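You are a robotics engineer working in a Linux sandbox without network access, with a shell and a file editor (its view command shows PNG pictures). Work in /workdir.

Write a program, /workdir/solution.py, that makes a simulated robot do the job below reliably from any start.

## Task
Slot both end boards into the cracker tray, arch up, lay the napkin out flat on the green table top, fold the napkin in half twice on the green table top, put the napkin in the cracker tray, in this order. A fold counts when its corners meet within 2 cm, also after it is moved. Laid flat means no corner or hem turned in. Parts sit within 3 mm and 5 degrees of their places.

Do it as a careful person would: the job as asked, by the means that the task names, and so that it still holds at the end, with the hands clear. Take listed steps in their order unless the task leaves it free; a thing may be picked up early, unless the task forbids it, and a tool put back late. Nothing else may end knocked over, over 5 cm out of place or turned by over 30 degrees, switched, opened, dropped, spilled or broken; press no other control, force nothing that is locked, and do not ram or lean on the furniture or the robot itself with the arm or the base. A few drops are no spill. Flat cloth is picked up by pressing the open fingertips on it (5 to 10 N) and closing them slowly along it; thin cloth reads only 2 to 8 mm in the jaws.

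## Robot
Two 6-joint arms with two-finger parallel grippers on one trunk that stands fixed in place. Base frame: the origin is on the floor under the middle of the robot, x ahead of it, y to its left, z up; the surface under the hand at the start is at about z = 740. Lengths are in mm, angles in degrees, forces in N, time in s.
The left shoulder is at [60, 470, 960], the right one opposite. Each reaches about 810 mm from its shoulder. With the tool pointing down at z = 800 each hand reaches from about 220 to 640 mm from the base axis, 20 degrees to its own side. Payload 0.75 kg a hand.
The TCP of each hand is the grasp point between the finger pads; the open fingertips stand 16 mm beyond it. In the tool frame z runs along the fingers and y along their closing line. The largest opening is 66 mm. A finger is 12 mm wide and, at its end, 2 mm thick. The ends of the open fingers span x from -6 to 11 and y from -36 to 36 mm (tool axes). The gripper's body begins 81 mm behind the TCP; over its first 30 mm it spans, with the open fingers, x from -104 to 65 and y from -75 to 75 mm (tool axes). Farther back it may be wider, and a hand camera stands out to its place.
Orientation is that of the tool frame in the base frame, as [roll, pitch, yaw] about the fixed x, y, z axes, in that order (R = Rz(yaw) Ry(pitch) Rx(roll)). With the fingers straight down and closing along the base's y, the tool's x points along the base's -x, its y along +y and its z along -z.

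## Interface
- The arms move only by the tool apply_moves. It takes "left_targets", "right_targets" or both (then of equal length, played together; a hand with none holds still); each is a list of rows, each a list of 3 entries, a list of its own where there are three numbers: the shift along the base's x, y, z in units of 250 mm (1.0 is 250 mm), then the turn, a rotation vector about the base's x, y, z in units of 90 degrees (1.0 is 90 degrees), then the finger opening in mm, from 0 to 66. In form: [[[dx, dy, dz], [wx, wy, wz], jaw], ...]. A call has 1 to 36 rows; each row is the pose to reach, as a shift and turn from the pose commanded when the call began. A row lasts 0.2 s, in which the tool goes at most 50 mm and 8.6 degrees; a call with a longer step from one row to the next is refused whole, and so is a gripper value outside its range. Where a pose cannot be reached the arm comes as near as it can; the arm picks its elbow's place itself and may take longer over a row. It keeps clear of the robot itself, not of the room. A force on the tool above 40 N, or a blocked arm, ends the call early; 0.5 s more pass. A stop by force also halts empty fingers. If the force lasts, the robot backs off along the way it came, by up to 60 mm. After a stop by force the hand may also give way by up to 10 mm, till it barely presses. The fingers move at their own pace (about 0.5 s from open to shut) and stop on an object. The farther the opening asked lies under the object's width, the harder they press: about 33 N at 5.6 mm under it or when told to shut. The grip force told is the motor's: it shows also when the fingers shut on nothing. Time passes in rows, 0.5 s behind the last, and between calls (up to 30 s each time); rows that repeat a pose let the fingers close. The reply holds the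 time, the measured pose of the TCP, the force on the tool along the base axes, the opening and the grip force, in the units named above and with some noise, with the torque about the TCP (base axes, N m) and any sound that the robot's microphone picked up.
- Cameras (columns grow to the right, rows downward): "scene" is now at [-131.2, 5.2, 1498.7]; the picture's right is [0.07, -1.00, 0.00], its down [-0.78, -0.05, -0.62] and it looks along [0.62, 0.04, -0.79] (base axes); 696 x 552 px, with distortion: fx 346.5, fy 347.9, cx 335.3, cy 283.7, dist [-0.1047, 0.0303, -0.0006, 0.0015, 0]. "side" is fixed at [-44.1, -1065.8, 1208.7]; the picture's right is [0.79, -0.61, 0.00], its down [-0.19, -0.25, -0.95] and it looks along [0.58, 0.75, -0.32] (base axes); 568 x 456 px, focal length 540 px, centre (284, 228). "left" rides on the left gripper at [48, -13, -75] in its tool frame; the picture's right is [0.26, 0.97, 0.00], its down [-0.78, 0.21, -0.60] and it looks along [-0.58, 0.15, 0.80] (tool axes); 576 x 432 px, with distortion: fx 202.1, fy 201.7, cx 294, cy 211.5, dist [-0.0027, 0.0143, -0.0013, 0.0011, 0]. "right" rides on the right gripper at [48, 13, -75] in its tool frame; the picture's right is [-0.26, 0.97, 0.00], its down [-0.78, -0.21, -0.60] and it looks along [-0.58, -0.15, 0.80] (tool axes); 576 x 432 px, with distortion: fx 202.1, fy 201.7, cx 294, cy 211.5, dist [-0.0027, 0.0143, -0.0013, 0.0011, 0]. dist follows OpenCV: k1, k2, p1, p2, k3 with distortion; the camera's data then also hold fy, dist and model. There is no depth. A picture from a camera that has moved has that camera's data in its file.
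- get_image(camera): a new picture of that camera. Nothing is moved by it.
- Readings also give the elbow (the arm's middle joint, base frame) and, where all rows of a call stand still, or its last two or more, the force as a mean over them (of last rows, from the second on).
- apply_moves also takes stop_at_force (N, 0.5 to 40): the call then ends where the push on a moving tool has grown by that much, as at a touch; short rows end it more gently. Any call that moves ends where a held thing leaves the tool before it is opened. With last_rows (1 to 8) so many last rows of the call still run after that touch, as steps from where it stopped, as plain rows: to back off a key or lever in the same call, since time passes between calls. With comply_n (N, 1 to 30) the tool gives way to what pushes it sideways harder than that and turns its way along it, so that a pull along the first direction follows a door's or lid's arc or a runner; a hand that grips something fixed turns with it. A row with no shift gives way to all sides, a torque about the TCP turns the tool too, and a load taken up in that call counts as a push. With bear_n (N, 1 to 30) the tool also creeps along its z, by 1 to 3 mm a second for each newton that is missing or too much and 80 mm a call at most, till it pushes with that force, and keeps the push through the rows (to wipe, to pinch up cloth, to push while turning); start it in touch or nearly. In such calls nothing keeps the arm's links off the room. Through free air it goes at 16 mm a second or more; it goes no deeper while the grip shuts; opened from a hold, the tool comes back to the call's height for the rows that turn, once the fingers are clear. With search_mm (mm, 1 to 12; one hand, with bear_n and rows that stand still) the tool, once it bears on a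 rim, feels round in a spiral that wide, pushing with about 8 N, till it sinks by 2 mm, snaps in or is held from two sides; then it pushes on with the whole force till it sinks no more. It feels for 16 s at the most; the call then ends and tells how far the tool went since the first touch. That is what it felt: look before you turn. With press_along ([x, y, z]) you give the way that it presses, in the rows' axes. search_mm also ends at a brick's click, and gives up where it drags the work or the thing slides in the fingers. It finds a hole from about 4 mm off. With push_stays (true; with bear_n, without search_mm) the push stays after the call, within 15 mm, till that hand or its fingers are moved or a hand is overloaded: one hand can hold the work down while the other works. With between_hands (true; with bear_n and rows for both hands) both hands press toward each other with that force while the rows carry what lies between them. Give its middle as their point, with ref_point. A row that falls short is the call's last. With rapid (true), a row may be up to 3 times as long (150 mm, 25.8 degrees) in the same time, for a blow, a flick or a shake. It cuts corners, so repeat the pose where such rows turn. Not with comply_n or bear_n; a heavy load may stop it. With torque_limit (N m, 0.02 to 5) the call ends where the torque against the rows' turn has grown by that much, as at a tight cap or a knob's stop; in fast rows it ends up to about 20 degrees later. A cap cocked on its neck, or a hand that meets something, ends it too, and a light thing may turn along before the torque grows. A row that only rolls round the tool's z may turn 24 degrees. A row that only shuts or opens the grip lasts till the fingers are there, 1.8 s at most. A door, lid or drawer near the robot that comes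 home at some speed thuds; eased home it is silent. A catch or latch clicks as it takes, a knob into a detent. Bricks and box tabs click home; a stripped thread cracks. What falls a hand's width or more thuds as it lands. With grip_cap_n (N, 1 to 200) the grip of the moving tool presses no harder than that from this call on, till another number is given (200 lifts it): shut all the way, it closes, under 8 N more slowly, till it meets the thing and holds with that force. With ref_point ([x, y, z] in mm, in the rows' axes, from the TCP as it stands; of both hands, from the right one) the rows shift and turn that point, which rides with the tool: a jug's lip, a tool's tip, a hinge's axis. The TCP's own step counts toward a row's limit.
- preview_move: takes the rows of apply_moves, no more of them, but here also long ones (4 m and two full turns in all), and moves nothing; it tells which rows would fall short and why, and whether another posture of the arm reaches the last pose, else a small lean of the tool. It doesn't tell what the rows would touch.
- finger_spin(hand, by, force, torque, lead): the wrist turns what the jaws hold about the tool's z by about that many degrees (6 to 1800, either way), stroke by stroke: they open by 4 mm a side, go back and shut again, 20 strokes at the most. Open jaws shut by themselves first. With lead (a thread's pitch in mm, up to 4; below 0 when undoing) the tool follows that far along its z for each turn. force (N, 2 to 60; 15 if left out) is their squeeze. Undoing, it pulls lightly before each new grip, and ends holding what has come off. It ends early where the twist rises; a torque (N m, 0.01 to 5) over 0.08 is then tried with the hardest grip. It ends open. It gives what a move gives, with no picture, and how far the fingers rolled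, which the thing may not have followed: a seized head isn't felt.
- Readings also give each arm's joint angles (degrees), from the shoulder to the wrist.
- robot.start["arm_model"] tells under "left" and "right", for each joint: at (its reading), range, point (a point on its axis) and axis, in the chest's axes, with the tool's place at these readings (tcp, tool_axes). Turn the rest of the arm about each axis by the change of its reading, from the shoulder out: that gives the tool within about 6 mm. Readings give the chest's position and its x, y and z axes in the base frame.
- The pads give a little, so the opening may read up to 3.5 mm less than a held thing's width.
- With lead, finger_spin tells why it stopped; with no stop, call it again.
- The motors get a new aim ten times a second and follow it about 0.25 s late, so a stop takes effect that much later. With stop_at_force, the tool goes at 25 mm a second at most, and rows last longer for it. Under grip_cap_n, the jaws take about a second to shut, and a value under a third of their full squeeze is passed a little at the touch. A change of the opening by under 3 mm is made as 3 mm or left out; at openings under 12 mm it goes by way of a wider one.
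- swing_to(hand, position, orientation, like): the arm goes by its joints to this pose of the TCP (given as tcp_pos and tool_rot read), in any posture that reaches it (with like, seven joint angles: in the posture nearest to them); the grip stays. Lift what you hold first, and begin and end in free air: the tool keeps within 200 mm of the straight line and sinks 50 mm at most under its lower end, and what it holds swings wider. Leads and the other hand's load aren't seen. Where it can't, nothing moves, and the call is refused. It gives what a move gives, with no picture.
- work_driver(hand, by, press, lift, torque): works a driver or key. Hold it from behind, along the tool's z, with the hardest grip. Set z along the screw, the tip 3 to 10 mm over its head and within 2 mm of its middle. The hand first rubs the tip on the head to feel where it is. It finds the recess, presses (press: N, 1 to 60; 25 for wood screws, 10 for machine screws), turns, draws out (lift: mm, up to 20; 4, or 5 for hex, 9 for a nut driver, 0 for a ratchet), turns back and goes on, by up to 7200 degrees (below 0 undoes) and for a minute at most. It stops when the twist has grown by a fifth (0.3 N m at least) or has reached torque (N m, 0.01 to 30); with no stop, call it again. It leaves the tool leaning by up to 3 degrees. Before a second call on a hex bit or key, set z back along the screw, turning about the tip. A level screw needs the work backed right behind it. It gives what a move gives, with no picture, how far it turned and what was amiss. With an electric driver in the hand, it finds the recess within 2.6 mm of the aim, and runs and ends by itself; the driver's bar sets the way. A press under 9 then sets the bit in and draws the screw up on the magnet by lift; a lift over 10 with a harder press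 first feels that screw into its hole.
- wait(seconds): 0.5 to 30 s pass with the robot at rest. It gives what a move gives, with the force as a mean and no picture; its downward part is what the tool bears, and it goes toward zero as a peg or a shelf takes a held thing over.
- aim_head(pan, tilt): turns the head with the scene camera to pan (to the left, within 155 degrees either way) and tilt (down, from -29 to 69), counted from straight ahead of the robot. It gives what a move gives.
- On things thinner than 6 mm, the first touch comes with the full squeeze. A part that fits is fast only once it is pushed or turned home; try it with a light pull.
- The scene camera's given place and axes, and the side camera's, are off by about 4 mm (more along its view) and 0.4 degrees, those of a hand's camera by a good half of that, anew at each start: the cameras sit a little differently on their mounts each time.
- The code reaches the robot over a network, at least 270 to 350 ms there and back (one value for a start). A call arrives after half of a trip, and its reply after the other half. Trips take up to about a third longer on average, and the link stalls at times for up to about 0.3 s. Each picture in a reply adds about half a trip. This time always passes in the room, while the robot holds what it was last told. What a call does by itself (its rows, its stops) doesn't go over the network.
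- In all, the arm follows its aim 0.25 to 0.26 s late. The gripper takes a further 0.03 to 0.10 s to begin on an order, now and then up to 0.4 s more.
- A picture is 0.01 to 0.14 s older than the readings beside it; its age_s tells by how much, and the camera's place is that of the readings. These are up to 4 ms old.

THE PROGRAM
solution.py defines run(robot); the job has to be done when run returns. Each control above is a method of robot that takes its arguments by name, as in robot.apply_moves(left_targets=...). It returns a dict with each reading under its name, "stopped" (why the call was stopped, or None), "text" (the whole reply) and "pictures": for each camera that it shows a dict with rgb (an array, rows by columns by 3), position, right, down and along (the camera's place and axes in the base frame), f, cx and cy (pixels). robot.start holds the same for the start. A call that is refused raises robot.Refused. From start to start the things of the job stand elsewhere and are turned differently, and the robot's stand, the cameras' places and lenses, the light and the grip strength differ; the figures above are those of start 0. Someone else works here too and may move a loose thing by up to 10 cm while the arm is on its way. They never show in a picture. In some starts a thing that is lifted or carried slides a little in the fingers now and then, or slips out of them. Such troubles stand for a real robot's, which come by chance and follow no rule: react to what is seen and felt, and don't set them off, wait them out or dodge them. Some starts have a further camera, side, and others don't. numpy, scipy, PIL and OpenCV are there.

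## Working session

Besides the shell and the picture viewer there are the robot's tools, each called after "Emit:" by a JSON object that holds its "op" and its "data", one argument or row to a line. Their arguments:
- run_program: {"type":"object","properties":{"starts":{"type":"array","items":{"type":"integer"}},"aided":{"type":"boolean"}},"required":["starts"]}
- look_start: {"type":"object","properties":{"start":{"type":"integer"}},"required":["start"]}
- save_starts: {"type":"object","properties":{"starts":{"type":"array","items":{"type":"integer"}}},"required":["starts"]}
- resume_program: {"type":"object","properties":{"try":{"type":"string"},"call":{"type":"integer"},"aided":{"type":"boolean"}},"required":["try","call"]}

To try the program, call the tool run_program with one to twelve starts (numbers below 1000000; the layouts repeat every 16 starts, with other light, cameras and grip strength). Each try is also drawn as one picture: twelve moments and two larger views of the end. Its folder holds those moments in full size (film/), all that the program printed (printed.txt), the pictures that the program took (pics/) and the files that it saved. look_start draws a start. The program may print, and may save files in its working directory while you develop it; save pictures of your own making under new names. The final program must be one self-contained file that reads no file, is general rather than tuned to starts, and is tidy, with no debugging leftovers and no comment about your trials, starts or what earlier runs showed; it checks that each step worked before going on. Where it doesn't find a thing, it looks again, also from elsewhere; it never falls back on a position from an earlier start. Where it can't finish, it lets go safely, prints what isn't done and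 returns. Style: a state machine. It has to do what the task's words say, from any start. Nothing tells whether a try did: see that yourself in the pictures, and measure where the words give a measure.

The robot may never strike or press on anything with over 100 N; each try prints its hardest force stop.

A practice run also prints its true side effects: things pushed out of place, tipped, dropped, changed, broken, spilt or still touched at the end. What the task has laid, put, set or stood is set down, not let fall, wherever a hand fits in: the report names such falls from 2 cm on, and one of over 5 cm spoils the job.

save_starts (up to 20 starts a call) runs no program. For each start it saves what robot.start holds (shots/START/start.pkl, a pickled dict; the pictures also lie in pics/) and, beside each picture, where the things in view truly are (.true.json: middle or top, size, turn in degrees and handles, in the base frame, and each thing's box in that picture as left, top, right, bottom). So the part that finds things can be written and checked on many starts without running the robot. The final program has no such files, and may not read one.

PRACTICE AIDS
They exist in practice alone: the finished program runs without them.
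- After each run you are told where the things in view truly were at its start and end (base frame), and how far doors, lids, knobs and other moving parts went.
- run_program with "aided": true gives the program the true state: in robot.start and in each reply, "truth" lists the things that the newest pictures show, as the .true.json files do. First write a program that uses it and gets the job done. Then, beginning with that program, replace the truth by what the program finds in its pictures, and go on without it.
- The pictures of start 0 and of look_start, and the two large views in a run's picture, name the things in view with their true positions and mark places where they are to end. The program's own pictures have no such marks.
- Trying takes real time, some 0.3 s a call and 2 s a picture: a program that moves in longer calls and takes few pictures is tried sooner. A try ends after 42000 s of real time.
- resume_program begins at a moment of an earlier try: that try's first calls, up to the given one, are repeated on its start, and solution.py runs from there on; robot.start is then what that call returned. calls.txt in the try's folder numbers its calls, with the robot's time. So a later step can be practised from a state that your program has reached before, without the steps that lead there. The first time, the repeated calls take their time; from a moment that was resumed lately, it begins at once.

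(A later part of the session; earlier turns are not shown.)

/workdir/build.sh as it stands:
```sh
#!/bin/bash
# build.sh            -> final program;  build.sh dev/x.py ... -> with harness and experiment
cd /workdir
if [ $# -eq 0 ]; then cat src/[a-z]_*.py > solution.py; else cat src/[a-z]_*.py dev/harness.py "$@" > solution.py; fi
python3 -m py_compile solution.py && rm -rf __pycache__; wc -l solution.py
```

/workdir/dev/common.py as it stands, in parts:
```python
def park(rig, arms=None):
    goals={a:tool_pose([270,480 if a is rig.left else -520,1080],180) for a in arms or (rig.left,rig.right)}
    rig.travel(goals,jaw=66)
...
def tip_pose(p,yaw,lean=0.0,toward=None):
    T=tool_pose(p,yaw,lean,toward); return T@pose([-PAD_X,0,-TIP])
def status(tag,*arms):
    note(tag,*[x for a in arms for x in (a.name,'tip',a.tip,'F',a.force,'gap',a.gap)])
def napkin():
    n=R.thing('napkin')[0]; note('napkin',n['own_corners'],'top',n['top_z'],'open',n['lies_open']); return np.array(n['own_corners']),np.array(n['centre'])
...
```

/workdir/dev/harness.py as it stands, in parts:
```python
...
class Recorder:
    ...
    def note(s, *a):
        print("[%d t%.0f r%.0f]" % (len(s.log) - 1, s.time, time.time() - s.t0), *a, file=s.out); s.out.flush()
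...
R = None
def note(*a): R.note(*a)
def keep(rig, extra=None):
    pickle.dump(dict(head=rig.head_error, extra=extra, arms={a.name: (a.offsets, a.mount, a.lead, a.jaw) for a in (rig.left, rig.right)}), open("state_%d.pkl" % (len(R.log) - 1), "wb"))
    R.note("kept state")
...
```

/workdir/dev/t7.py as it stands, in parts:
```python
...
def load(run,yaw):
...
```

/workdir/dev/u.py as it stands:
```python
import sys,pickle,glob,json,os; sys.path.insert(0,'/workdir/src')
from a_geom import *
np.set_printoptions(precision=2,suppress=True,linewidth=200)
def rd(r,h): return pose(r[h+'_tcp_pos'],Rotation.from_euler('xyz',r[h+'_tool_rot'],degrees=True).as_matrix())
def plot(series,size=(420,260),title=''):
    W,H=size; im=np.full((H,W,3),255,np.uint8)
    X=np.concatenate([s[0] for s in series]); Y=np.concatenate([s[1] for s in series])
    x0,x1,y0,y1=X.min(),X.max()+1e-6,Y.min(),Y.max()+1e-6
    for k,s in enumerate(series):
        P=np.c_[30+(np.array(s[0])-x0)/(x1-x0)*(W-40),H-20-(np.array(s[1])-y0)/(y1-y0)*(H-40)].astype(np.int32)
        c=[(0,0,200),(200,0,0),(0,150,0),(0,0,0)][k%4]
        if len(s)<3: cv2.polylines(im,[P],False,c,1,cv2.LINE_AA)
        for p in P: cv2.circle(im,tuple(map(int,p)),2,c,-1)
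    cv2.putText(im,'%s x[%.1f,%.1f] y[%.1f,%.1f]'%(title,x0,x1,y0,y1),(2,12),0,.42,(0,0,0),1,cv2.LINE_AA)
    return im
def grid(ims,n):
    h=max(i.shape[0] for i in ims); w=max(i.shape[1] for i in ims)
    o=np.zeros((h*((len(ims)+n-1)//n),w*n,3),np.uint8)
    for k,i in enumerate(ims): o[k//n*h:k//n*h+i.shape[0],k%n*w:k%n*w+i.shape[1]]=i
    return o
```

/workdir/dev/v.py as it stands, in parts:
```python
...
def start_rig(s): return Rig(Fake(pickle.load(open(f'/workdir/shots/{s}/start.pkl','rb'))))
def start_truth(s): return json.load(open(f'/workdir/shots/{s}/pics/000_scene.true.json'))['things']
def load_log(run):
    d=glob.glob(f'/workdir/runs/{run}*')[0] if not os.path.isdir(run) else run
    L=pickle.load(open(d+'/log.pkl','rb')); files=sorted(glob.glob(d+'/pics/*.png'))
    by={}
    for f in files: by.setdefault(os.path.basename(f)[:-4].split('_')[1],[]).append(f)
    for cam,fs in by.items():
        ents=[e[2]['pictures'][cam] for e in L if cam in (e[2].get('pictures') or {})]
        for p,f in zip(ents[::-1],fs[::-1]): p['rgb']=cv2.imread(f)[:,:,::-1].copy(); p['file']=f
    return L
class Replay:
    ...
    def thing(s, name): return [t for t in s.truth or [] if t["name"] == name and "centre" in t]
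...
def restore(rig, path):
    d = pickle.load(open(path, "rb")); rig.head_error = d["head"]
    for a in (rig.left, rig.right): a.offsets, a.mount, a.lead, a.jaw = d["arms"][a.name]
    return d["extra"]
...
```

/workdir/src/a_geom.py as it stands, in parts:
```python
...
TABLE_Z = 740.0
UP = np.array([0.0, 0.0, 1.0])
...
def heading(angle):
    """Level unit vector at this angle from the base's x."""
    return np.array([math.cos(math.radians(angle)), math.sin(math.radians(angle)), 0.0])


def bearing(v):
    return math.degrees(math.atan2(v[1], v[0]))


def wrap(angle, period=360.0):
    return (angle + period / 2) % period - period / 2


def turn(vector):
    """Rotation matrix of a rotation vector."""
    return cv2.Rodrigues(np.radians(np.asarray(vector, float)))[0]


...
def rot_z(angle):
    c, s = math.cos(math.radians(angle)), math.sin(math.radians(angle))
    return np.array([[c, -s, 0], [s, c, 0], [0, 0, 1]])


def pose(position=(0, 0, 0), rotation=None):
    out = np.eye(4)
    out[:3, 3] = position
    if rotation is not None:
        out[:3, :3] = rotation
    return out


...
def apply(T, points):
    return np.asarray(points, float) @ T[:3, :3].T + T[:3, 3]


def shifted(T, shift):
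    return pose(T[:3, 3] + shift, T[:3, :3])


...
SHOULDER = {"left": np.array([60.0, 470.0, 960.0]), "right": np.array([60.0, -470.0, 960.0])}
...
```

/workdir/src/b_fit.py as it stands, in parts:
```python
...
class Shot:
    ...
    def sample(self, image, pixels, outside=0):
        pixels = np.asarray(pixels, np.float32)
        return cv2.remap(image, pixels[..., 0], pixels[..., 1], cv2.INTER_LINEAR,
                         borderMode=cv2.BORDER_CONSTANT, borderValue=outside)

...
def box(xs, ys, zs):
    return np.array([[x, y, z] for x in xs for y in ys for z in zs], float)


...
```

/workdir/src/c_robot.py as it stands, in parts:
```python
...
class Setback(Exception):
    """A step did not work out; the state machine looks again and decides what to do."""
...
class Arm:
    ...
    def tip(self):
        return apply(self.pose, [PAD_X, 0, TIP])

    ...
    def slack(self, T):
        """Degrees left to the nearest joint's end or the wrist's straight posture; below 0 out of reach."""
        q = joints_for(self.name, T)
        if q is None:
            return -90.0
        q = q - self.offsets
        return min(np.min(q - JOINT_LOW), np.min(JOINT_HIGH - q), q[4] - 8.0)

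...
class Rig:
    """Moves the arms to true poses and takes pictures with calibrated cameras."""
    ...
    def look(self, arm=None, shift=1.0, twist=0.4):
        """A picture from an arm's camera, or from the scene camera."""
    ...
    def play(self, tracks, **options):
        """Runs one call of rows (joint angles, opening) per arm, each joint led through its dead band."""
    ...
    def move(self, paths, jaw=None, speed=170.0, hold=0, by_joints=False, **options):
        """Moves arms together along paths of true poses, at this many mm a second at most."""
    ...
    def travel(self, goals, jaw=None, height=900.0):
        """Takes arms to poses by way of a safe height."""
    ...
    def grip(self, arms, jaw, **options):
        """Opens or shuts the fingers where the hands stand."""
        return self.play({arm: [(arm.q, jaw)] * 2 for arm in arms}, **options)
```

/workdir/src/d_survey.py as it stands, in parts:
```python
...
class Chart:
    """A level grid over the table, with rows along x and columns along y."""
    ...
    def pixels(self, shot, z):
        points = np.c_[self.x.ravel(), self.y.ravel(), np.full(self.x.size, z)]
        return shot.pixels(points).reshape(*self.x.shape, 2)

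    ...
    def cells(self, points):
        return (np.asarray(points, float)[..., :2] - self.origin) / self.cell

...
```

View /workdir/v/a.png

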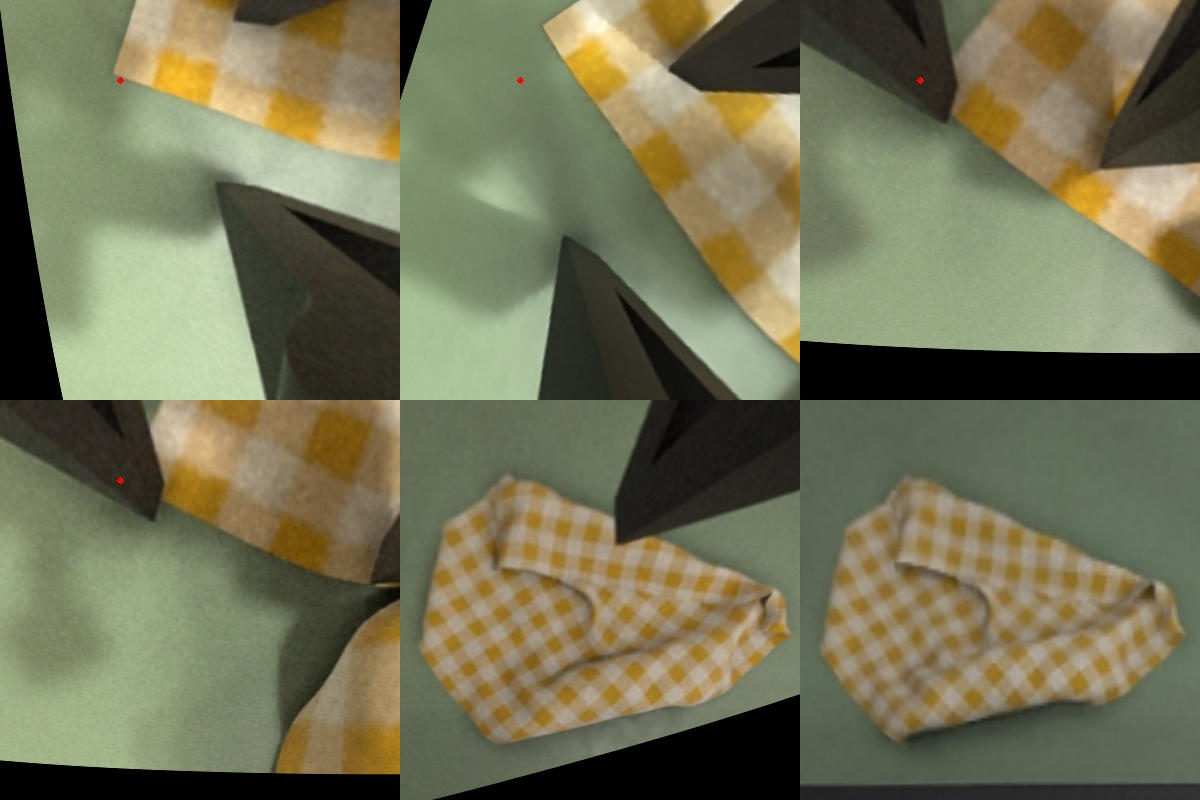

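```bash
cd /workdir; cat >> dev/common.py <<'EOF'
def topview(rig,name,arm=None):
    sh=rig.look(arm); ch=Chart((190,690),(-150,500),1.0)
    cv2.imwrite(name+'.png',sh.sample(sh.rgb,ch.pixels(sh,741))[::-1,::-1,::-1].astype(np.uint8)); napkin()
def lean_for(a,p,yaw,want=12):
    best=max((min(a.slack(tip_pose(p,yaw,l)),want)-0.05*abs(l),l) for l in range(-35,36,5))
    return best[1]
def pinch2(rig,goals,opening=40,force=7):
    """goals: arm -> (point, yaw)"""
    G={a:(np.array([p[0],p[1],TABLE_Z]),yaw) for a,(p,yaw) in goals.items()}
    lean={a:lean_for(a,p+UP*30,yaw,20) for a,(p,yaw) in G.items()}
    at=lambda h:{a:tip_pose(p+UP*h,yaw,lean[a]) for a,(p,yaw) in G.items()}
    rig.travel(at(50),jaw=opening,height=850); rig.move(at(12),speed=100); rig.move(at(3),speed=50)
    rig.play({a:[(a.q,opening)]*3 for a in G},bear_n=force,press_along=[0,0,-1]); status('bear',*G); t=R.time
    rig.play({a:[(a.q,0)] for a in G},bear_n=force,press_along=[0,0,-1]); status('shut %.1fs'%(R.time-t),*G)
    rig.move(at(40),speed=100); status('lifted',*G)
    return lean
EOF
cat > dev/e5.py <<'EOF'
def experiment(R):
    rig=Rig(R); L,Rr=rig.left,rig.right
    restore(rig,'/workdir/runs/006_start9/state_16.pkl')
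    pinch2(rig,{L:([447,231],-137),Rr:([378,-6],10)}); rig.look(L); rig.look(Rr); napkin()
    def both(x,z,lean,half=135,y=130,yl=-45,yr=45): return {L:tip_pose([x,y+half,z],yl,lean*0.5),Rr:tip_pose([x,y-half,z],yr,lean)}
    rig.move(both(380,900,15,120,110,-90,30)); 
    rig.move(both(290,1070,25,130,110,-60,45),hold=2); status('up',L,Rr); rig.look(); napkin(); keep(rig)
    P=[both(320,1030,25,130,120),both(420,900,25,130,125),both(520,790,30,130,130),both(545,760,30,130,130)]
    rig.move({a:[p[a] for p in P] for a in (L,Rr)},speed=150); status('laid',L,Rr); rig.look(); napkin(); keep(rig)
    rig.grip((L,Rr),40); rig.move(both(530,830,25,150,130)); park(rig); topview(rig,'top'); keep(rig)
EOF
./build.sh dev/common.py dev/e5.py
```

```text
905 solution.py
```

Emit:
{"op": "resume_program", "data": {
  "try": "007_start9",
  "call": 32,
  "aided": true
}}

```text
start 9: the program ran to its end; ended at 112 s after 18 calls; force stops 0; side effects: none; picture: runs/008_start9/film.png
truly, at the start (base frame, mm): cracker tray middle [362.0, -301.0, 761.0], turned -89.0 degrees; end board middle [583.0, -216.0, 775.0], turned -77.0 degrees; end board middle [626.0, -206.0, 775.0], turned -77.0 degrees; napkin middle [403.0, 327.0, 756.0], its own corners [[345.0, 357.0, 740.0], [303.0, 263.0, 741.0], [500.0, 318.0, 741.0], [441.0, 462.0, 741.0]], 33% lying open; green table top top [545.0, 40.0, 740.0], turned -90.0 degrees; cracker tray top [362.0, -301.0, 748.0], turned -89.0 degrees; pineapple pulp bundle middle [315.0, -740.0, 763.0], turned -90.0 degrees; small saucer middle [315.0, -740.0, 748.0], turned -90.0 degrees; wooden piston middle [350.0, -635.0, 763.0], turned -90.0 degrees; juice glass middle [295.0, -855.0, 765.0], turned -90.0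 degrees; perforated sleeve middle [485.0, -665.0, 775.0], turned -90.0 degrees; juice pan middle [469.0, -815.0, 753.0], turned -90.0 degrees; press frame middle [422.0, -1040.0, 858.0], turned -90.0 degrees
truly, at the end (base frame, mm): cracker tray middle [362.0, -301.0, 761.0], turned -89.0 degrees; end board middle [583.0, -216.0, 775.0], turned -77.0 degrees; end board middle [626.0, -206.0, 775.0], turned -77.0 degrees; napkin middle [437.0, 153.0, 745.0], its own corners [[305.0, -6.0, 741.0], [300.0, 326.0, 741.0], [474.0, 252.0, 742.0], [573.0, 20.0, 756.0]], 69% lying open; green table top top [545.0, 40.0, 740.0], turned -90.0 degrees; cracker tray top [362.0, -301.0, 748.0], turned -89.0 degrees; wooden piston middle [350.0, -635.0, 763.0], turned -90.0 degrees; pineapple pulp bundle middle [315.0, -740.0, 763.0], turned -90.0 degrees; perforated sleeve middle [485.0, -665.0, 775.0], turned -90.0 degrees; small saucer middle [315.0, -740.0, 748.0], turned -90.0 degrees
calls 18 sim 111 real 259
```

```bash
cd /workdir; cat runs/008*/dev.txt; cat > dev/m.py <<'EOF'
# montage of a run's pictures: m.py run [first] [last]
from u import *
d=glob.glob('/workdir/runs/'+sys.argv[1]+'*')[0]; fs=sorted(glob.glob(d+'/pics/*.png'))[int(sys.argv[2]) if len(sys.argv)>2 else 0:int(sys.argv[3]) if len(sys.argv)>3 else None]
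ims=[]
for f in fs:
    im=cv2.imread(f)
    im=cv2.resize(im[110:400,70:490],(504,348),interpolation=cv2.INTER_CUBIC) if 'scene' in f else im[:348,36:540].copy()
    cv2.putText(im,os.path.basename(f)[:-4],(3,14),0,.5,(0,0,255),1,cv2.LINE_AA); ims.append(im)
cv2.imwrite('/workdir/v/a.png',grid(ims,3))
EOF
python3 dev/m.py 008
```

```text
[4 t81 r50] bear left tip [446.9 230.7 740.9] F [-4.8  3.1  8.7] gap 39.4 right tip [380.5  -3.  745.8] F [-2.3 -3.5 10.2] gap 39.8
[5 t87 r110] shut 5.9s left tip [450.  229.  740.9] F [-3.7  1.6  8.3] gap 4.1 right tip [381.4  -2.7 745.9] F [2.1 3.  9.6] gap 12.2
[6 t89 r129] lifted left tip [446.9 232.9 773.5] F [ 2.5 -0.8 -3.1] gap 3.4 right tip [376.4 -13.2 767.9] F [ 4.7  6.6 -2. ] gap 2.0
[8 t89 r137] napkin [[356.0, 195.0, 741.0], [400.0, 261.0, 741.0], [444.0, 228.0, 774.0], [378.0, -13.0, 766.0]] top 800.0 open 0.5
[10 t95 r184] up left tip [ 289.4  235.8 1072.8] F [ 0.6 -0.5 -3.5] gap 3.4 right tip [ 297.   -15.  1082.2] F [-0.5 -0.2 -2.8] gap 2.0
[11 t95 r188] napkin [[301.0, -22.0, 762.0], [291.0, 311.0, 794.0], [298.0, 229.0, 1073.0], [297.0, -12.0, 1079.0]] top 1099.0 open 0.11
[11 t95 r188] kept state
[12 t99 r217]   text: right hand out of reach, approached as far as the arm can: row 13 (row 13: joint 6 at its end (1 is at the shoulder); short by 17.0 mm and 1.0 degrees)
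[12 t99 r217] laid left tip [481.8 259.1 828.7] F [-4.3  1.8  1.2] gap 3.4 right tip [468.7  -4.1 841.4] F [-3.7 -4.7  1.3] gap 2.0
[13 t99 r220] napkin [[305.0, -6.0, 741.0], [300.0, 326.0, 741.0], [493.0, 253.0, 831.0], [471.0, -7.0, 839.0]] top 858.0 open 0.58
[13 t99 r220] kept state
[15 t102 r236]   text: right hand out of reach, approached as far as the arm can: row 1 (row 1: joint 6 at its end (1 is at the shoulder); short by 23.0 mm and 2.0 degrees)
[18 t111 r259] napkin [[305.0, -6.0, 741.0], [300.0, 326.0, 741.0], [474.0, 252.0, 742.0], [573.0, 20.0, 756.0]] top 771.0 open 0.69
[18 t111 r259] kept state
```

View /workdir/v/a.png

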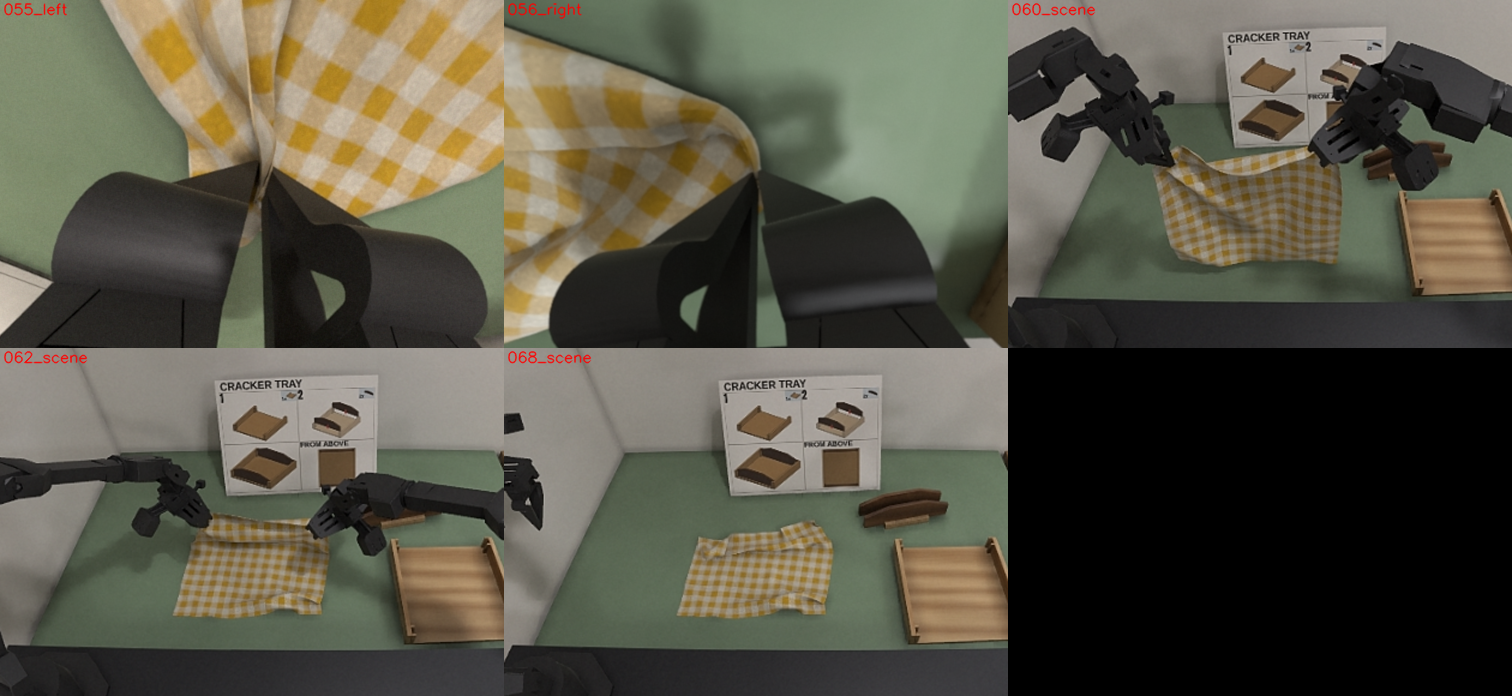

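```bash
cd /workdir
cat > dev/t12.py <<'EOF'
from v import *
ims=[]
for s in range(16):
    g=start_rig(s); sh=g.look(); T=start_truth(s)
    allT=[t for f in glob.glob(f'/workdir/shots/{s}/pics/*.true.json') for t in json.load(open(f))['things']]
    tab=[t for t in T if t['name']=='green table top'][0]; near=tab['top'][0]-340
    tr=T[0]; C=apply(pose(tr['centre'],rot_z(tr['yaw'])),box([-125,125],[-128,128],[0]))
    ch=Chart((150,950),(-560,700),3.5); im=sh.sample(sh.rgb,ch.pixels(sh,740))[:,:,::-1].astype(np.uint8).copy()
    P=lambda p:tuple(int(round(v)) for v in ch.cells(np.array(p,float))[::-1])
    for c in ((60,470),(60,-470)):
        for r,col in ((600,(0,255,255)),(712,(0,0,255))): cv2.circle(im,P(c),int(r/3.5),col,1,cv2.LINE_AA)
    yr=C[:,1].max()+15
    cv2.rectangle(im,P((near+10,yr)),P((near+340,yr+330)),(255,0,0),1)
    im=im[::-1,::-1].copy(); cv2.putText(im,str(s),(3,14),0,.5,(0,0,255),1); ims.append(im)
    print(s,'near',near,'left',tab['top'][1]+590,'tray ymax %.0f'%C[:,1].max(),'reach %.0f'%np.hypot(near+320-60,yr+20+470),[ (t['centre'],t['yaw']) for t in allT if t['name']=='leaflet'][:1],[(t['centre'][:2],t['yaw']) for t in T if t['name']=='end board'][0])
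cv2.imwrite('/workdir/v/a.png',grid(ims,4))
EOF
cd dev; python3 t12.py
```

```text
0 near 255.0 left 630.0 tray ymax -206 reach 596 [] ([612.0, -293.0], -100.0)
1 near 305.0 left 630.0 tray ymax -37 reach 734 [] ([701.0, -272.0], -118.0)
2 near 255.0 left 630.0 tray ymax -208 reach 595 [] ([635.0, -310.0], -120.0)
3 near 255.0 left 680.0 tray ymax -121 reach 642 [] ([646.0, -157.0], -86.0)
4 near 205.0 left 680.0 tray ymax -124 reach 601 [] ([565.0, -134.0], -111.0)
5 near 255.0 left 630.0 tray ymax -185 reach 606 [] ([634.0, -233.0], -101.0)
6 near 205.0 left 680.0 tray ymax -194 reach 559 [([694.0, 172.0, 873.0], -100.0)] ([595.0, -253.0], -81.0)
7 near 305.0 left 630.0 tray ymax -218 reach 634 [] ([663.0, -233.0], -81.0)
8 near 205.0 left 680.0 tray ymax -120 reach 603 [([739.0, 182.0, 873.0], -85.0)] ([619.0, -223.0], -91.0)
9 near 205.0 left 630.0 tray ymax -174 reach 571 [] ([583.0, -216.0], -77.0)
10 near 205.0 left 630.0 tray ymax -196 reach 558 [([734.0, 78.0, 873.0], -91.0)] ([549.0, -142.0], -101.0)
11 near 255.0 left 680.0 tray ymax -138 reach 632 [] ([621.0, -233.0], -120.0)
12 near 255.0 left 630.0 tray ymax -157 reach 621 [] ([644.0, -271.0], -124.0)
13 near 205.0 left 680.0 tray ymax -108 reach 611 [] ([573.0, -130.0], -118.0)
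14 near 255.0 left 630.0 tray ymax -158 reach 621 [] ([648.0, -266.0], -74.0)
15 near 205.0 left 680.0 tray ymax -42 reach 656 [] ([586.0, -141.0], -76.0)
```

View /workdir/v/a.png

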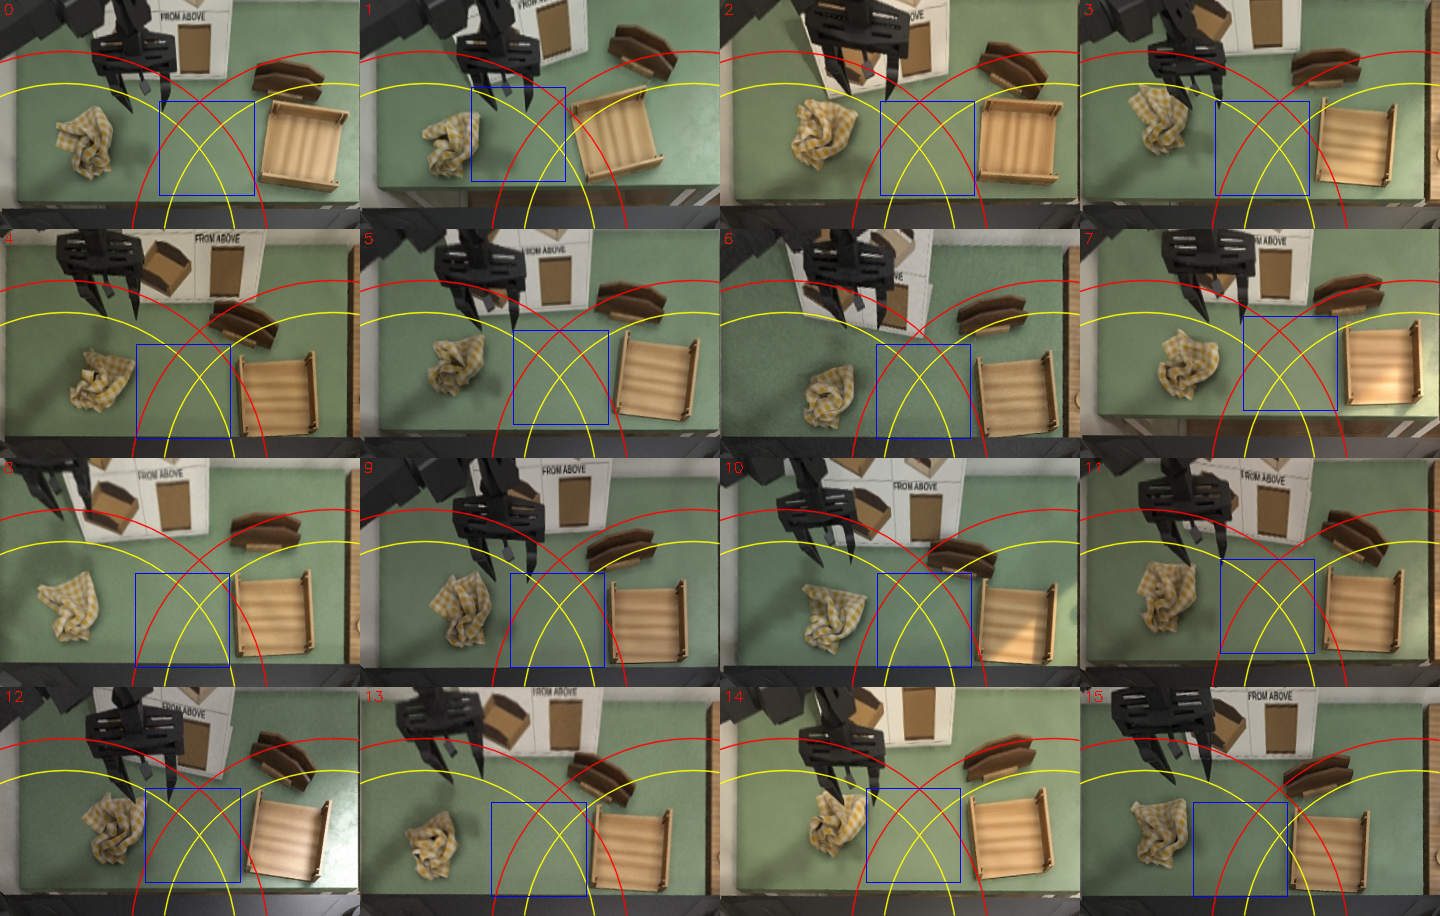

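```bash
cd /workdir; cat >> dev/common.py <<'EOF'
def reach(a,p,yaw,least=0):
    p=np.array(p,float); to=bearing(p-SHOULDER[a.name])
    for l in range(least,50,2):
        T=tip_pose(p,yaw,l,to)
        if a.slack(T)>9: return T
    raise Setback('reach %s'%p)
EOF
cat > dev/e6.py <<'EOF'
def experiment(R):
    rig=Rig(R); L,Rr=rig.left,rig.right
    restore(rig,'/workdir/runs/006_start9/state_16.pkl')
    pinch2(rig,{L:([325,310],90),Rr:([329,10],270)},36); rig.look(L); rig.look(Rr); napkin()
    def both(x,z,half=146,y=40,lean=10): return {L:reach(L,[x,y+half,z],90,lean),Rr:reach(Rr,[x,y-half,z],270,lean)}
    P=[both(400,900,146,150),both(380,1030,146,120),both(300,1075,146,70),both(225,1075)]
    rig.move({a:[p[a] for p in P] for a in (L,Rr)},hold=2); status('up',L,Rr); rig.look(); napkin(); keep(rig)
    P=[both(250,1040),both(380,905),both(500,790),both(525,758)]
    rig.move({a:[p[a] for p in P] for a in (L,Rr)},speed=150); status('laid',L,Rr); rig.look(); napkin(); keep(rig)
    rig.grip((L,Rr),50); napkin(); rig.look(L); rig.move(both(540,830,155)); park(rig); topview(rig,'top'); keep(rig)
EOF
./build.sh dev/common.py dev/e6.py; tail -3 runs/008*/calls.txt
```

```text
911 solution.py
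48 110.0 s apply_moves
49 111.4 s apply_moves
50 111.8 s get_image
```

Emit:
{"op": "resume_program", "data": {
  "try": "008_start9",
  "call": 49,
  "aided": true
}}

```text
start 9: the program ran to its end; ended at 145 s after 17 calls; force stops 0; side effects: none; picture: runs/009_start9/film.png
truly, at the start (base frame, mm): cracker tray middle [362.0, -301.0, 761.0], turned -89.0 degrees; end board middle [583.0, -216.0, 775.0], turned -77.0 degrees; end board middle [626.0, -206.0, 775.0], turned -77.0 degrees; napkin middle [403.0, 327.0, 756.0], its own corners [[345.0, 357.0, 740.0], [303.0, 263.0, 741.0], [500.0, 318.0, 741.0], [441.0, 462.0, 741.0]], 33% lying open; green table top top [545.0, 40.0, 740.0], turned -90.0 degrees; cracker tray top [362.0, -301.0, 748.0], turned -89.0 degrees; pineapple pulp bundle middle [315.0, -740.0, 763.0], turned -90.0 degrees; small saucer middle [315.0, -740.0, 748.0], turned -90.0 degrees; wooden piston middle [350.0, -635.0, 763.0], turned -90.0 degrees; juice glass middle [295.0, -855.0, 765.0], turned -90.0 degrees; perforated sleeve middle [485.0, -665.0, 775.0], turned -90.0 degrees; juice pan middle [469.0, -815.0, 753.0], turned -90.0 degrees; press frame middle [422.0, -1040.0, 858.0], turned -90.0 degrees
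truly, at the end (base frame, mm): cracker tray middle [362.0, -301.0, 761.0], turned -89.0 degrees; end board middle [584.0, -216.0, 775.0], turned -78.0 degrees; end board middle [627.0, -206.0, 775.0], turned -78.0 degrees; napkin middle [363.0, -71.0, 751.0], its own corners [[520.0, -133.0, 741.0], [248.0, -100.0, 744.0], [389.0, -42.0, 743.0], [335.0, -116.0, 741.0]], 28% lying open; green table top top [545.0, 40.0, 740.0], turned -90.0 degrees; cracker tray top [362.0, -301.0, 748.0], turned -89.0 degrees; wooden piston middle [350.0, -635.0, 763.0], turned -90.0 degrees; pineapple pulp bundle middle [315.0, -740.0, 763.0], turned -90.0 degrees; perforated sleeve middle [485.0, -665.0, 775.0], turned -90.0 degrees; small saucer middle [315.0, -740.0, 748.0], turned -90.0 degrees
calls 17 sim 145 real 233
```

```bash
cd /workdir; cat runs/009*/dev.txt; python3 dev/m.py 009
```

```text
[4 t122 r49] bear left tip [327.  312.  740.1] F [-4.5  1.8 19.1] gap 36.0 right tip [328.1  11.3 745.5] F [-2.3 -2.5  6.9] gap 36.0
[5 t124 r80] shut 2.3s left tip [327.5 312.2 740.4] F [-1.6  0.7 10.1] gap 0.0 right tip [329.4  11.3 745.6] F [-1.3 -0.2  8.5] gap 2.0
[6 t125 r94] lifted left tip [321.8 313.6 774.3] F [ 0.4  0.7 -3.8] gap 0.0 right tip [326.5   4.8 768.2] F [ 1.   0.3 -3. ] gap 2.0
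[8 t125 r105] napkin [[326.0, -3.0, 752.0], [287.0, 324.0, 741.0], [460.0, 253.0, 743.0], [575.0, 20.0, 751.0]] top 786.0 open 0.7
[9 t131 r151] up left tip [ 227.4  185.2 1073.6] F [ 2.8 -3.5  1.8] gap 0.0 right tip [ 229.3 -101.7 1082.4] F [2.6 5.5 1.9] gap 2.0
[10 t131 r155] napkin [[235.0, -103.0, 1063.0], [230.0, -113.0, 792.0], [331.0, -45.0, 764.0], [291.0, -67.0, 825.0]] top 1098.0 open 0.12
[10 t131 r155] kept state
[11 t135 r192] laid left tip [518.2 190.9 749.9] F [-5.2  2.4  2. ] gap 0.0 right tip [ 522.6 -111.9  756.1] F [-6.5 -3.8  3.4] gap 2.0
[12 t135 r195] napkin [[523.0, -122.0, 742.0], [249.0, -99.0, 743.0], [389.0, -42.0, 743.0], [335.0, -116.0, 741.0]] top 787.0 open 0.27
[12 t135 r195] kept state
[13 t137 r205] napkin [[509.0, -129.0, 741.0], [248.0, -99.0, 744.0], [389.0, -42.0, 743.0], [335.0, -116.0, 741.0]] top 786.0 open 0.27
[17 t145 r233] napkin [[520.0, -133.0, 741.0], [248.0, -100.0, 744.0], [389.0, -42.0, 743.0], [335.0, -116.0, 741.0]] top 786.0 open 0.28
[17 t145 r233] kept state
```

View /workdir/v/a.png

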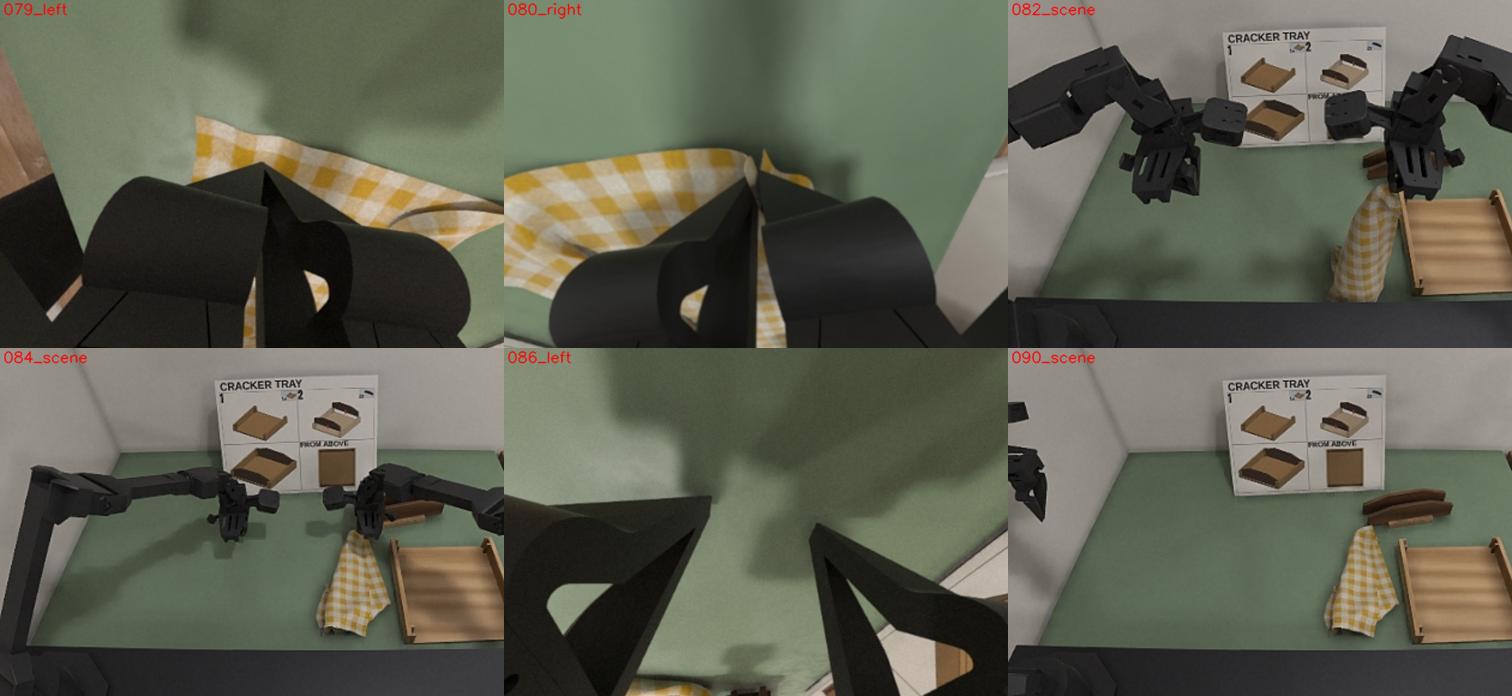

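```bash
cd /workdir; cat > dev/t13.py <<'EOF'
from v import *
def show(run,state):
    L=pickle.load(open(f'/workdir/runs/{run}/log.pkl','rb'))
    for k,e in enumerate(L):
        if 'bear_n' in e[1]:
            g=Rig(Replay(L,k)); restore(g,state)
            for a in (g.left,g.right):
                if a.name+'_targets' in e[1]:
                    T=a.pose; print(run,k,a.name,'jaw',e[1][a.name+'_targets'][-1][2],'gap',a.gap,'tilt(+y finger up) %.2f'%math.degrees(T[2,1]),'tiltx %.2f'%math.degrees(T[2,0]),'z %.1f'%a.tip[2],'F',a.force[2],e[2].get(a.name+'_mean force',[0,0,0])[2],'Tq',np.array(e[2][a.name+'_ft_torque'])@T[:3,:3], [l[:150] for l in e[2]['text'].split('\n') if 'bear' in l or 'press' in l or 'push' in l])
for s in (3,5,9): show(f'005_start{s}',f'/workdir/runs/005_start{s}/state_18.pkl')
for s in (0,3,9,4,11): show(f'006_start{s}',f'/workdir/runs/006_start{s}/state_16.pkl')
for r in ('008','009'): show(r+'_start9','/workdir/runs/006_start9/state_16.pkl')
L=pickle.load(open(f'/workdir/runs/009_start9/log.pkl','rb')); print(L[5][2]['text'][600:])
EOF
cd dev; python3 t13.py
```

```text
005_start3 24 left jaw 0.0 gap 0.0 tilt(+y finger up) -0.27 tiltx -0.15 z 739.1 F 8.7 8.67 Tq [ 0.05 -0.06  0.  ] []
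005_start5 24 left jaw 0.0 gap 0.0 tilt(+y finger up) -0.07 tiltx -0.55 z 740.8 F 7.9 9.33 Tq [-0.02 -0.06  0.07] []
005_start9 24 left jaw 26.0 gap 26.2 tilt(+y finger up) -0.23 tiltx -0.07 z 740.9 F 10.7 7.19 Tq [-0.2  -0.01  0.02] []
005_start9 25 left jaw 0.0 gap 0.7 tilt(+y finger up) 0.07 tiltx -0.17 z 741.3 F 7.8 7.54 Tq [-0.01  0.03  0.01] []
006_start0 19 left jaw 40.0 gap 39.7 tilt(+y finger up) -0.80 tiltx -0.53 z 742.4 F 8.8 10.56 Tq [-0.24  0.09 -0.07] []
006_start0 21 left jaw 0.0 gap 0.0 tilt(+y finger up) -0.70 tiltx -0.53 z 742.2 F 10.7 0 Tq [ 0.09  0.05 -0.04] []
006_start0 30 left jaw 66.0 gap 65.9 tilt(+y finger up) 1.03 tiltx 0.51 z 742.8 F 4.3 9.58 Tq [-0.14 -0.04 -0.01] []
006_start0 32 left jaw 0.0 gap 3.0 tilt(+y finger up) 1.01 tiltx 0.21 z 743.4 F 8.7 0 Tq [-0.1   0.07  0.02] []
006_start3 19 left jaw 50.0 gap 49.7 tilt(+y finger up) -0.56 tiltx -0.44 z 738.0 F 9.9 9.88 Tq [-0.27  0.05 -0.03] []
006_start3 21 left jaw 0.0 gap 0.0 tilt(+y finger up) -0.36 tiltx -0.34 z 738.1 F 9.5 0 Tq [ 0.02  0.03 -0.04] []
006_start3 30 left jaw 40.0 gap 39.8 tilt(+y finger up) 0.04 tiltx -0.14 z 738.9 F 14.9 8.22 Tq [-0.25  0.19 -0.08] []
006_start3 32 left jaw 0.0 gap 0.0 tilt(+y finger up) 0.33 tiltx -0.25 z 739.3 F 7.2 0 Tq [-0.09 -0.04 -0.02] []
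006_start9 19 left jaw 40.0 gap 39.8 tilt(+y finger up) -0.15 tiltx 0.31 z 739.8 F 12.0 9.11 Tq [-0.13  0.16 -0.  ] []
006_start9 21 left jaw 0.0 gap 2.4 tilt(+y finger up) 0.06 tiltx 0.22 z 739.7 F 9.7 0 Tq [ 0.06 -0.03  0.05] []
006_start9 30 left jaw 50.0 gap 51.0 tilt(+y finger up) -0.12 tiltx -0.11 z 741.4 F 19.1 9.53 Tq [-0.65 -0.   -0.07] []
006_start9 32 left jaw 0.0 gap 1.7 tilt(+y finger up) -0.02 tiltx -0.22 z 741.7 F 5.9 0 Tq [-0.   -0.01  0.05] []
006_start4 19 left jaw 40.0 gap 39.6 tilt(+y finger up) -0.39 tiltx 0.18 z 740.9 F 10.3 8.81 Tq [-0.04  0.02 -0.11] []
006_start4 21 left jaw 0.0 gap 2.7 tilt(+y finger up) -0.09 tiltx 0.19 z 740.7 F 9.4 0 Tq [-0.03 -0.05 -0.01] []
006_start4 30 left jaw 40.0 gap 39.6 tilt(+y finger up) 0.21 tiltx -0.32 z 742.6 F 13.5 9.6 Tq [-0.14  0.14  0.  ] []
006_start4 32 left jaw 0.0 gap 1.5 tilt(+y finger up) 0.42 tiltx -0.41 z 742.4 F 6.7 0 Tq [-0.16 -0.01  0.03] []
006_start11 19 left jaw 56.0 gap 55.8 tilt(+y finger up) -0.22 tiltx 0.30 z 741.4 F 9.2 10.11 Tq [-0.27 -0.06 -0.09] []
006_start11 21 left jaw 0.0 gap 1.8 tilt(+y finger up) -0.03 tiltx 0.09 z 741.3 F 10.5 0 Tq [0.01 0.05 0.02] []
006_start11 30 left jaw 50.0 gap 50.0 tilt(+y finger up) -0.10 tiltx -0.55 z 742.5 F 16.2 12.19 Tq [-0.51  0.1  -0.1 ] []
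006_start11 32 left jaw 0.0 gap 1.4 tilt(+y finger up) 0.01 tiltx -0.45 z 742.7 F 6.8 0 Tq [ 0.01 -0.07  0.01] []
008_start9 4 left jaw 40.0 gap 39.4 tilt(+y finger up) -0.14 tiltx -0.01 z 740.9 F 8.7 7.96 Tq [ 0.04 -0.    0.02] []
008_start9 4 right jaw 40.0 gap 39.8 tilt(+y finger up) -0.58 tiltx 10.30 z 745.8 F 10.2 11.11 Tq [ 0.21  0.12 -0.09] []
008_start9 5 left jaw 0.0 gap 4.1 tilt(+y finger up) -0.64 tiltx -0.12 z 740.9 F 8.3 0 Tq [ 0.05 -0.01  0.06] []
008_start9 5 right jaw 0.0 gap 12.2 tilt(+y finger up) -0.60 tiltx 10.60 z 745.9 F 9.6 0 Tq [-0.1   0.   -0.07] []
009_start9 4 left jaw 36.0 gap 36.0 tilt(+y finger up) 0.33 tiltx -0.14 z 740.1 F 19.1 11.99 Tq [0.25 0.18 0.01] []
009_start9 4 right jaw 36.0 gap 36.0 tilt(+y finger up) 0.04 tiltx -5.13 z 745.5 F 6.9 11.06 Tq [-0.01 -0.01 -0.02] []
009_start9 5 left jaw 0.0 gap 0.0 tilt(+y finger up) 0.33 tiltx -0.14 z 740.4 F 10.1 0 Tq [0.12 0.1  0.  ] []
009_start9 5 right jaw 0.0 gap 2.0 tilt(+y finger up) -0.25 tiltx -5.12 z 745.6 F 8.5 0 Tq [0.06 0.02 0.02] []
about the tool's z of: [120.0, -230.0]
right joints allow a turn about the tool's z of: [200.0, -140.0]
chest position: [-0.3, -0.1, 959.9]
chest axes: [[1.0, 0.0, 0.0003], [0.0, 1.0, 0.0001], [-0.0003, -0.0001, 1.0]]
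head pan, tilt: [0.1, 52.1]
```

```bash
cd /workdir; cat > dev/e7.py <<'EOF'
def trial(rig,a,p,inward,opening,force,slow,tilt,lean=0):
    """inward: bearing of closing line toward the cloth's inside; tilt>0: outer finger low"""
    p=np.array([p[0],p[1],TABLE_Z]); yaw=inward+90
    if abs(wrap(yaw-bearing(SHOULDER[a.name]-p)))>90: yaw-=180
    def at(h):
        T=tip_pose(p+UP*h,yaw); c=p+UP*h
        return pose(c)@pose((0,0,0),turn(-heading(inward+90)*tilt))@pose(-c)@T
    if a.tip[2]>800: rig.travel({a:at(25)},jaw=opening,height=850)
    else: rig.move({a:[shifted(a.pose,UP*15),at(15)]},jaw=opening)
    rig.move({a:at(3)},speed=50)
    rig.play({a:[(a.q,opening)]*3},bear_n=force); f=a.force[2]; t=R.time; c0=np.array(R.thing('napkin')[0]['own_corners'][1])
    rows=list(np.arange(opening-5,11,-5))+[0] if slow else [0]
    rig.play({a:[(a.q,j) for j in rows]},bear_n=force)
    note('TRIAL',opening,force,slow,tilt,'->gap',a.gap,'F %.0f %.0f'%(f,a.force[2]),'t %.1f'%(R.time-t),'tilt %.2f'%math.degrees(math.asin(a.pose[:3,1]@heading(inward)*a.pose[2,1])),'corner moved',np.array(R.thing('napkin')[0]['own_corners'][1])-c0)
    rig.look(a)
    rig.play({a:[(a.q,opening)]},bear_n=4); note('   reopened',np.array(R.thing('napkin')[0]['own_corners'][1])-c0)
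def experiment(R):
    rig=Rig(R); L,Rr=rig.left,rig.right
    restore(rig,'/workdir/runs/006_start9/state_16.pkl')
    for v in [(40,7,0,0),(40,7,1,0),(40,7,0,1.5),(40,7,0,-1.5),(40,10,0,0),(28,8,1,0),(40,7,1,1.5),(40,7,1,-1.5),(60,8,0,0),(28,8,0,0)]:
        c=np.array(R.thing('napkin')[0]['own_corners'][1])
        trial(rig,L,c+[v[0]/2+8,-16,0],0,*v)
EOF
cat > dev/m2.py <<'EOF'
# crops of hand pictures round the fingertips: m2.py run ncols
from u import *
d=glob.glob('/workdir/runs/'+sys.argv[1]+'*')[0]; fs=[f for f in sorted(glob.glob(d+'/pics/*.png')) if ('left' in f or 'right' in f) and not '000_' in f][int(sys.argv[3]) if len(sys.argv)>3 else 0:]
ims=[]
for f in fs:
    im=cv2.imread(f)[60:220,160:430].copy(); cv2.putText(im,os.path.basename(f)[:-4],(3,14),0,.4,(0,0,255),1,cv2.LINE_AA); ims.append(im)
cv2.imwrite('/workdir/v/a.png',grid(ims,int(sys.argv[2])))
EOF
./build.sh dev/common.py dev/e7.py
```

```text
923 solution.py
```

Emit:
{"op": "resume_program", "data": {
  "try": "008_start9",
  "call": 49,
  "aided": true
}}

```text
start 9: the program ran to its end; ended at 214 s after 60 calls; force stops 0; side effects: party napkin is still touched; picture: runs/010_start9/film.png
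truly, at the start (base frame, mm): cracker tray middle [362.0, -301.0, 761.0], turned -89.0 degrees; end board middle [583.0, -216.0, 775.0], turned -77.0 degrees; end board middle [626.0, -206.0, 775.0], turned -77.0 degrees; napkin middle [403.0, 327.0, 756.0], its own corners [[345.0, 357.0, 740.0], [303.0, 263.0, 741.0], [500.0, 318.0, 741.0], [441.0, 462.0, 741.0]], 33% lying open; green table top top [545.0, 40.0, 740.0], turned -90.0 degrees; cracker tray top [362.0, -301.0, 748.0], turned -89.0 degrees; pineapple pulp bundle middle [315.0, -740.0, 763.0], turned -90.0 degrees; small saucer middle [315.0, -740.0, 748.0], turned -90.0 degrees; wooden piston middle [350.0, -635.0, 763.0], turned -90.0 degrees; juice glass middle [295.0, -855.0, 765.0], turned -90.0 degrees; perforated sleeve middle [485.0, -665.0, 775.0], turned -90.0 degrees; juice pan middle [469.0, -815.0, 753.0], turned -90.0 degrees; press frame middle [422.0, -1040.0, 858.0], turned -90.0 degrees
truly, at the end (base frame, mm): cracker tray middle [362.0, -301.0, 761.0], turned -89.0 degrees; end board middle [583.0, -216.0, 775.0], turned -77.0 degrees; end board middle [626.0, -206.0, 775.0], turned -77.0 degrees; napkin middle [426.0, 163.0, 743.0], its own corners [[266.0, 4.0, 746.0], [304.0, 342.0, 741.0], [459.0, 262.0, 743.0], [573.0, 23.0, 752.0]], 75% lying open; green table top top [545.0, 40.0, 740.0], turned -90.0 degrees; cracker tray top [362.0, -301.0, 748.0], turned -89.0 degrees; wooden piston middle [350.0, -635.0, 763.0], turned -90.0 degrees; pineapple pulp bundle middle [315.0, -740.0, 763.0], turned -90.0 degrees; perforated sleeve middle [485.0, -665.0, 775.0], turned -90.0 degrees; small saucer middle [315.0, -740.0, 748.0], turned -90.0 degrees
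calls 60 sim 214 real 922
```

```bash
cd /workdir; cat runs/010*/dev.txt; python3 dev/m2.py 010 5
```

```text
[4 t125 r68] TRIAL 40 7 0 0 ->gap 2.7 F 14 9 t 5.9 tilt 0.11 corner moved [15.  0.  0.]
[6 t127 r84]    reopened [-3. -3.  0.]
[10 t134 r143] TRIAL 40 7 1 0 ->gap 2.0 F 12 7 t 3.7 tilt 0.63 corner moved [20. -3.  0.]
[12 t136 r163]    reopened [ 2. -3.  0.]
[16 t141 r194] TRIAL 40 7 0 1.5 ->gap 2.0 F 19 7 t 1.2 tilt 1.66 corner moved [19. -1.  0.]
[18 t142 r211]    reopened [ 2. -2.  0.]
[22 t152 r327] TRIAL 40 7 0 -1.5 ->gap 3.1 F 15 8 t 5.9 tilt -1.23 corner moved [21. -2.  0.]
[24 t154 r353]    reopened [13.  2.  0.]
[28 t159 r409] TRIAL 40 10 0 0 ->gap 2.0 F 16 9 t 1.2 tilt 0.39 corner moved [13. -1.  4.]
[30 t160 r431]    reopened [-9.  0. -3.]
[34 t172 r531] TRIAL 28 8 1 0 ->gap 4.4 F 17 9 t 7.0 tilt 0.64 corner moved [16. -2.  0.]
[36 t174 r552]    reopened [ 4. -2.  0.]
[40 t182 r633] TRIAL 40 7 1 1.5 ->gap 0.0 F 18 10 t 4.8 tilt 2.08 corner moved [21. -2.  0.]
[42 t184 r656]    reopened [ 2. -4.  0.]
[46 t191 r732] TRIAL 40 7 1 -1.5 ->gap 0.0 F 10 7 t 3.5 tilt -1.21 corner moved [-16.  -3.   0.]
[48 t193 r755]    reopened [5. 0. 0.]
[52 t201 r834] TRIAL 60 8 0 0 ->gap 2.0 F 11 11 t 4.1 tilt -0.10 corner moved [17. -1.  0.]
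[54 t203 r852]    reopened [12.  2.  0.]
[58 t212 r908] TRIAL 28 8 0 0 ->gap 0.0 F 14 10 t 5.8 tilt -0.13 corner moved [-6.  0.  0.]
[60 t214 r922]    reopened [1. 0. 0.]
```

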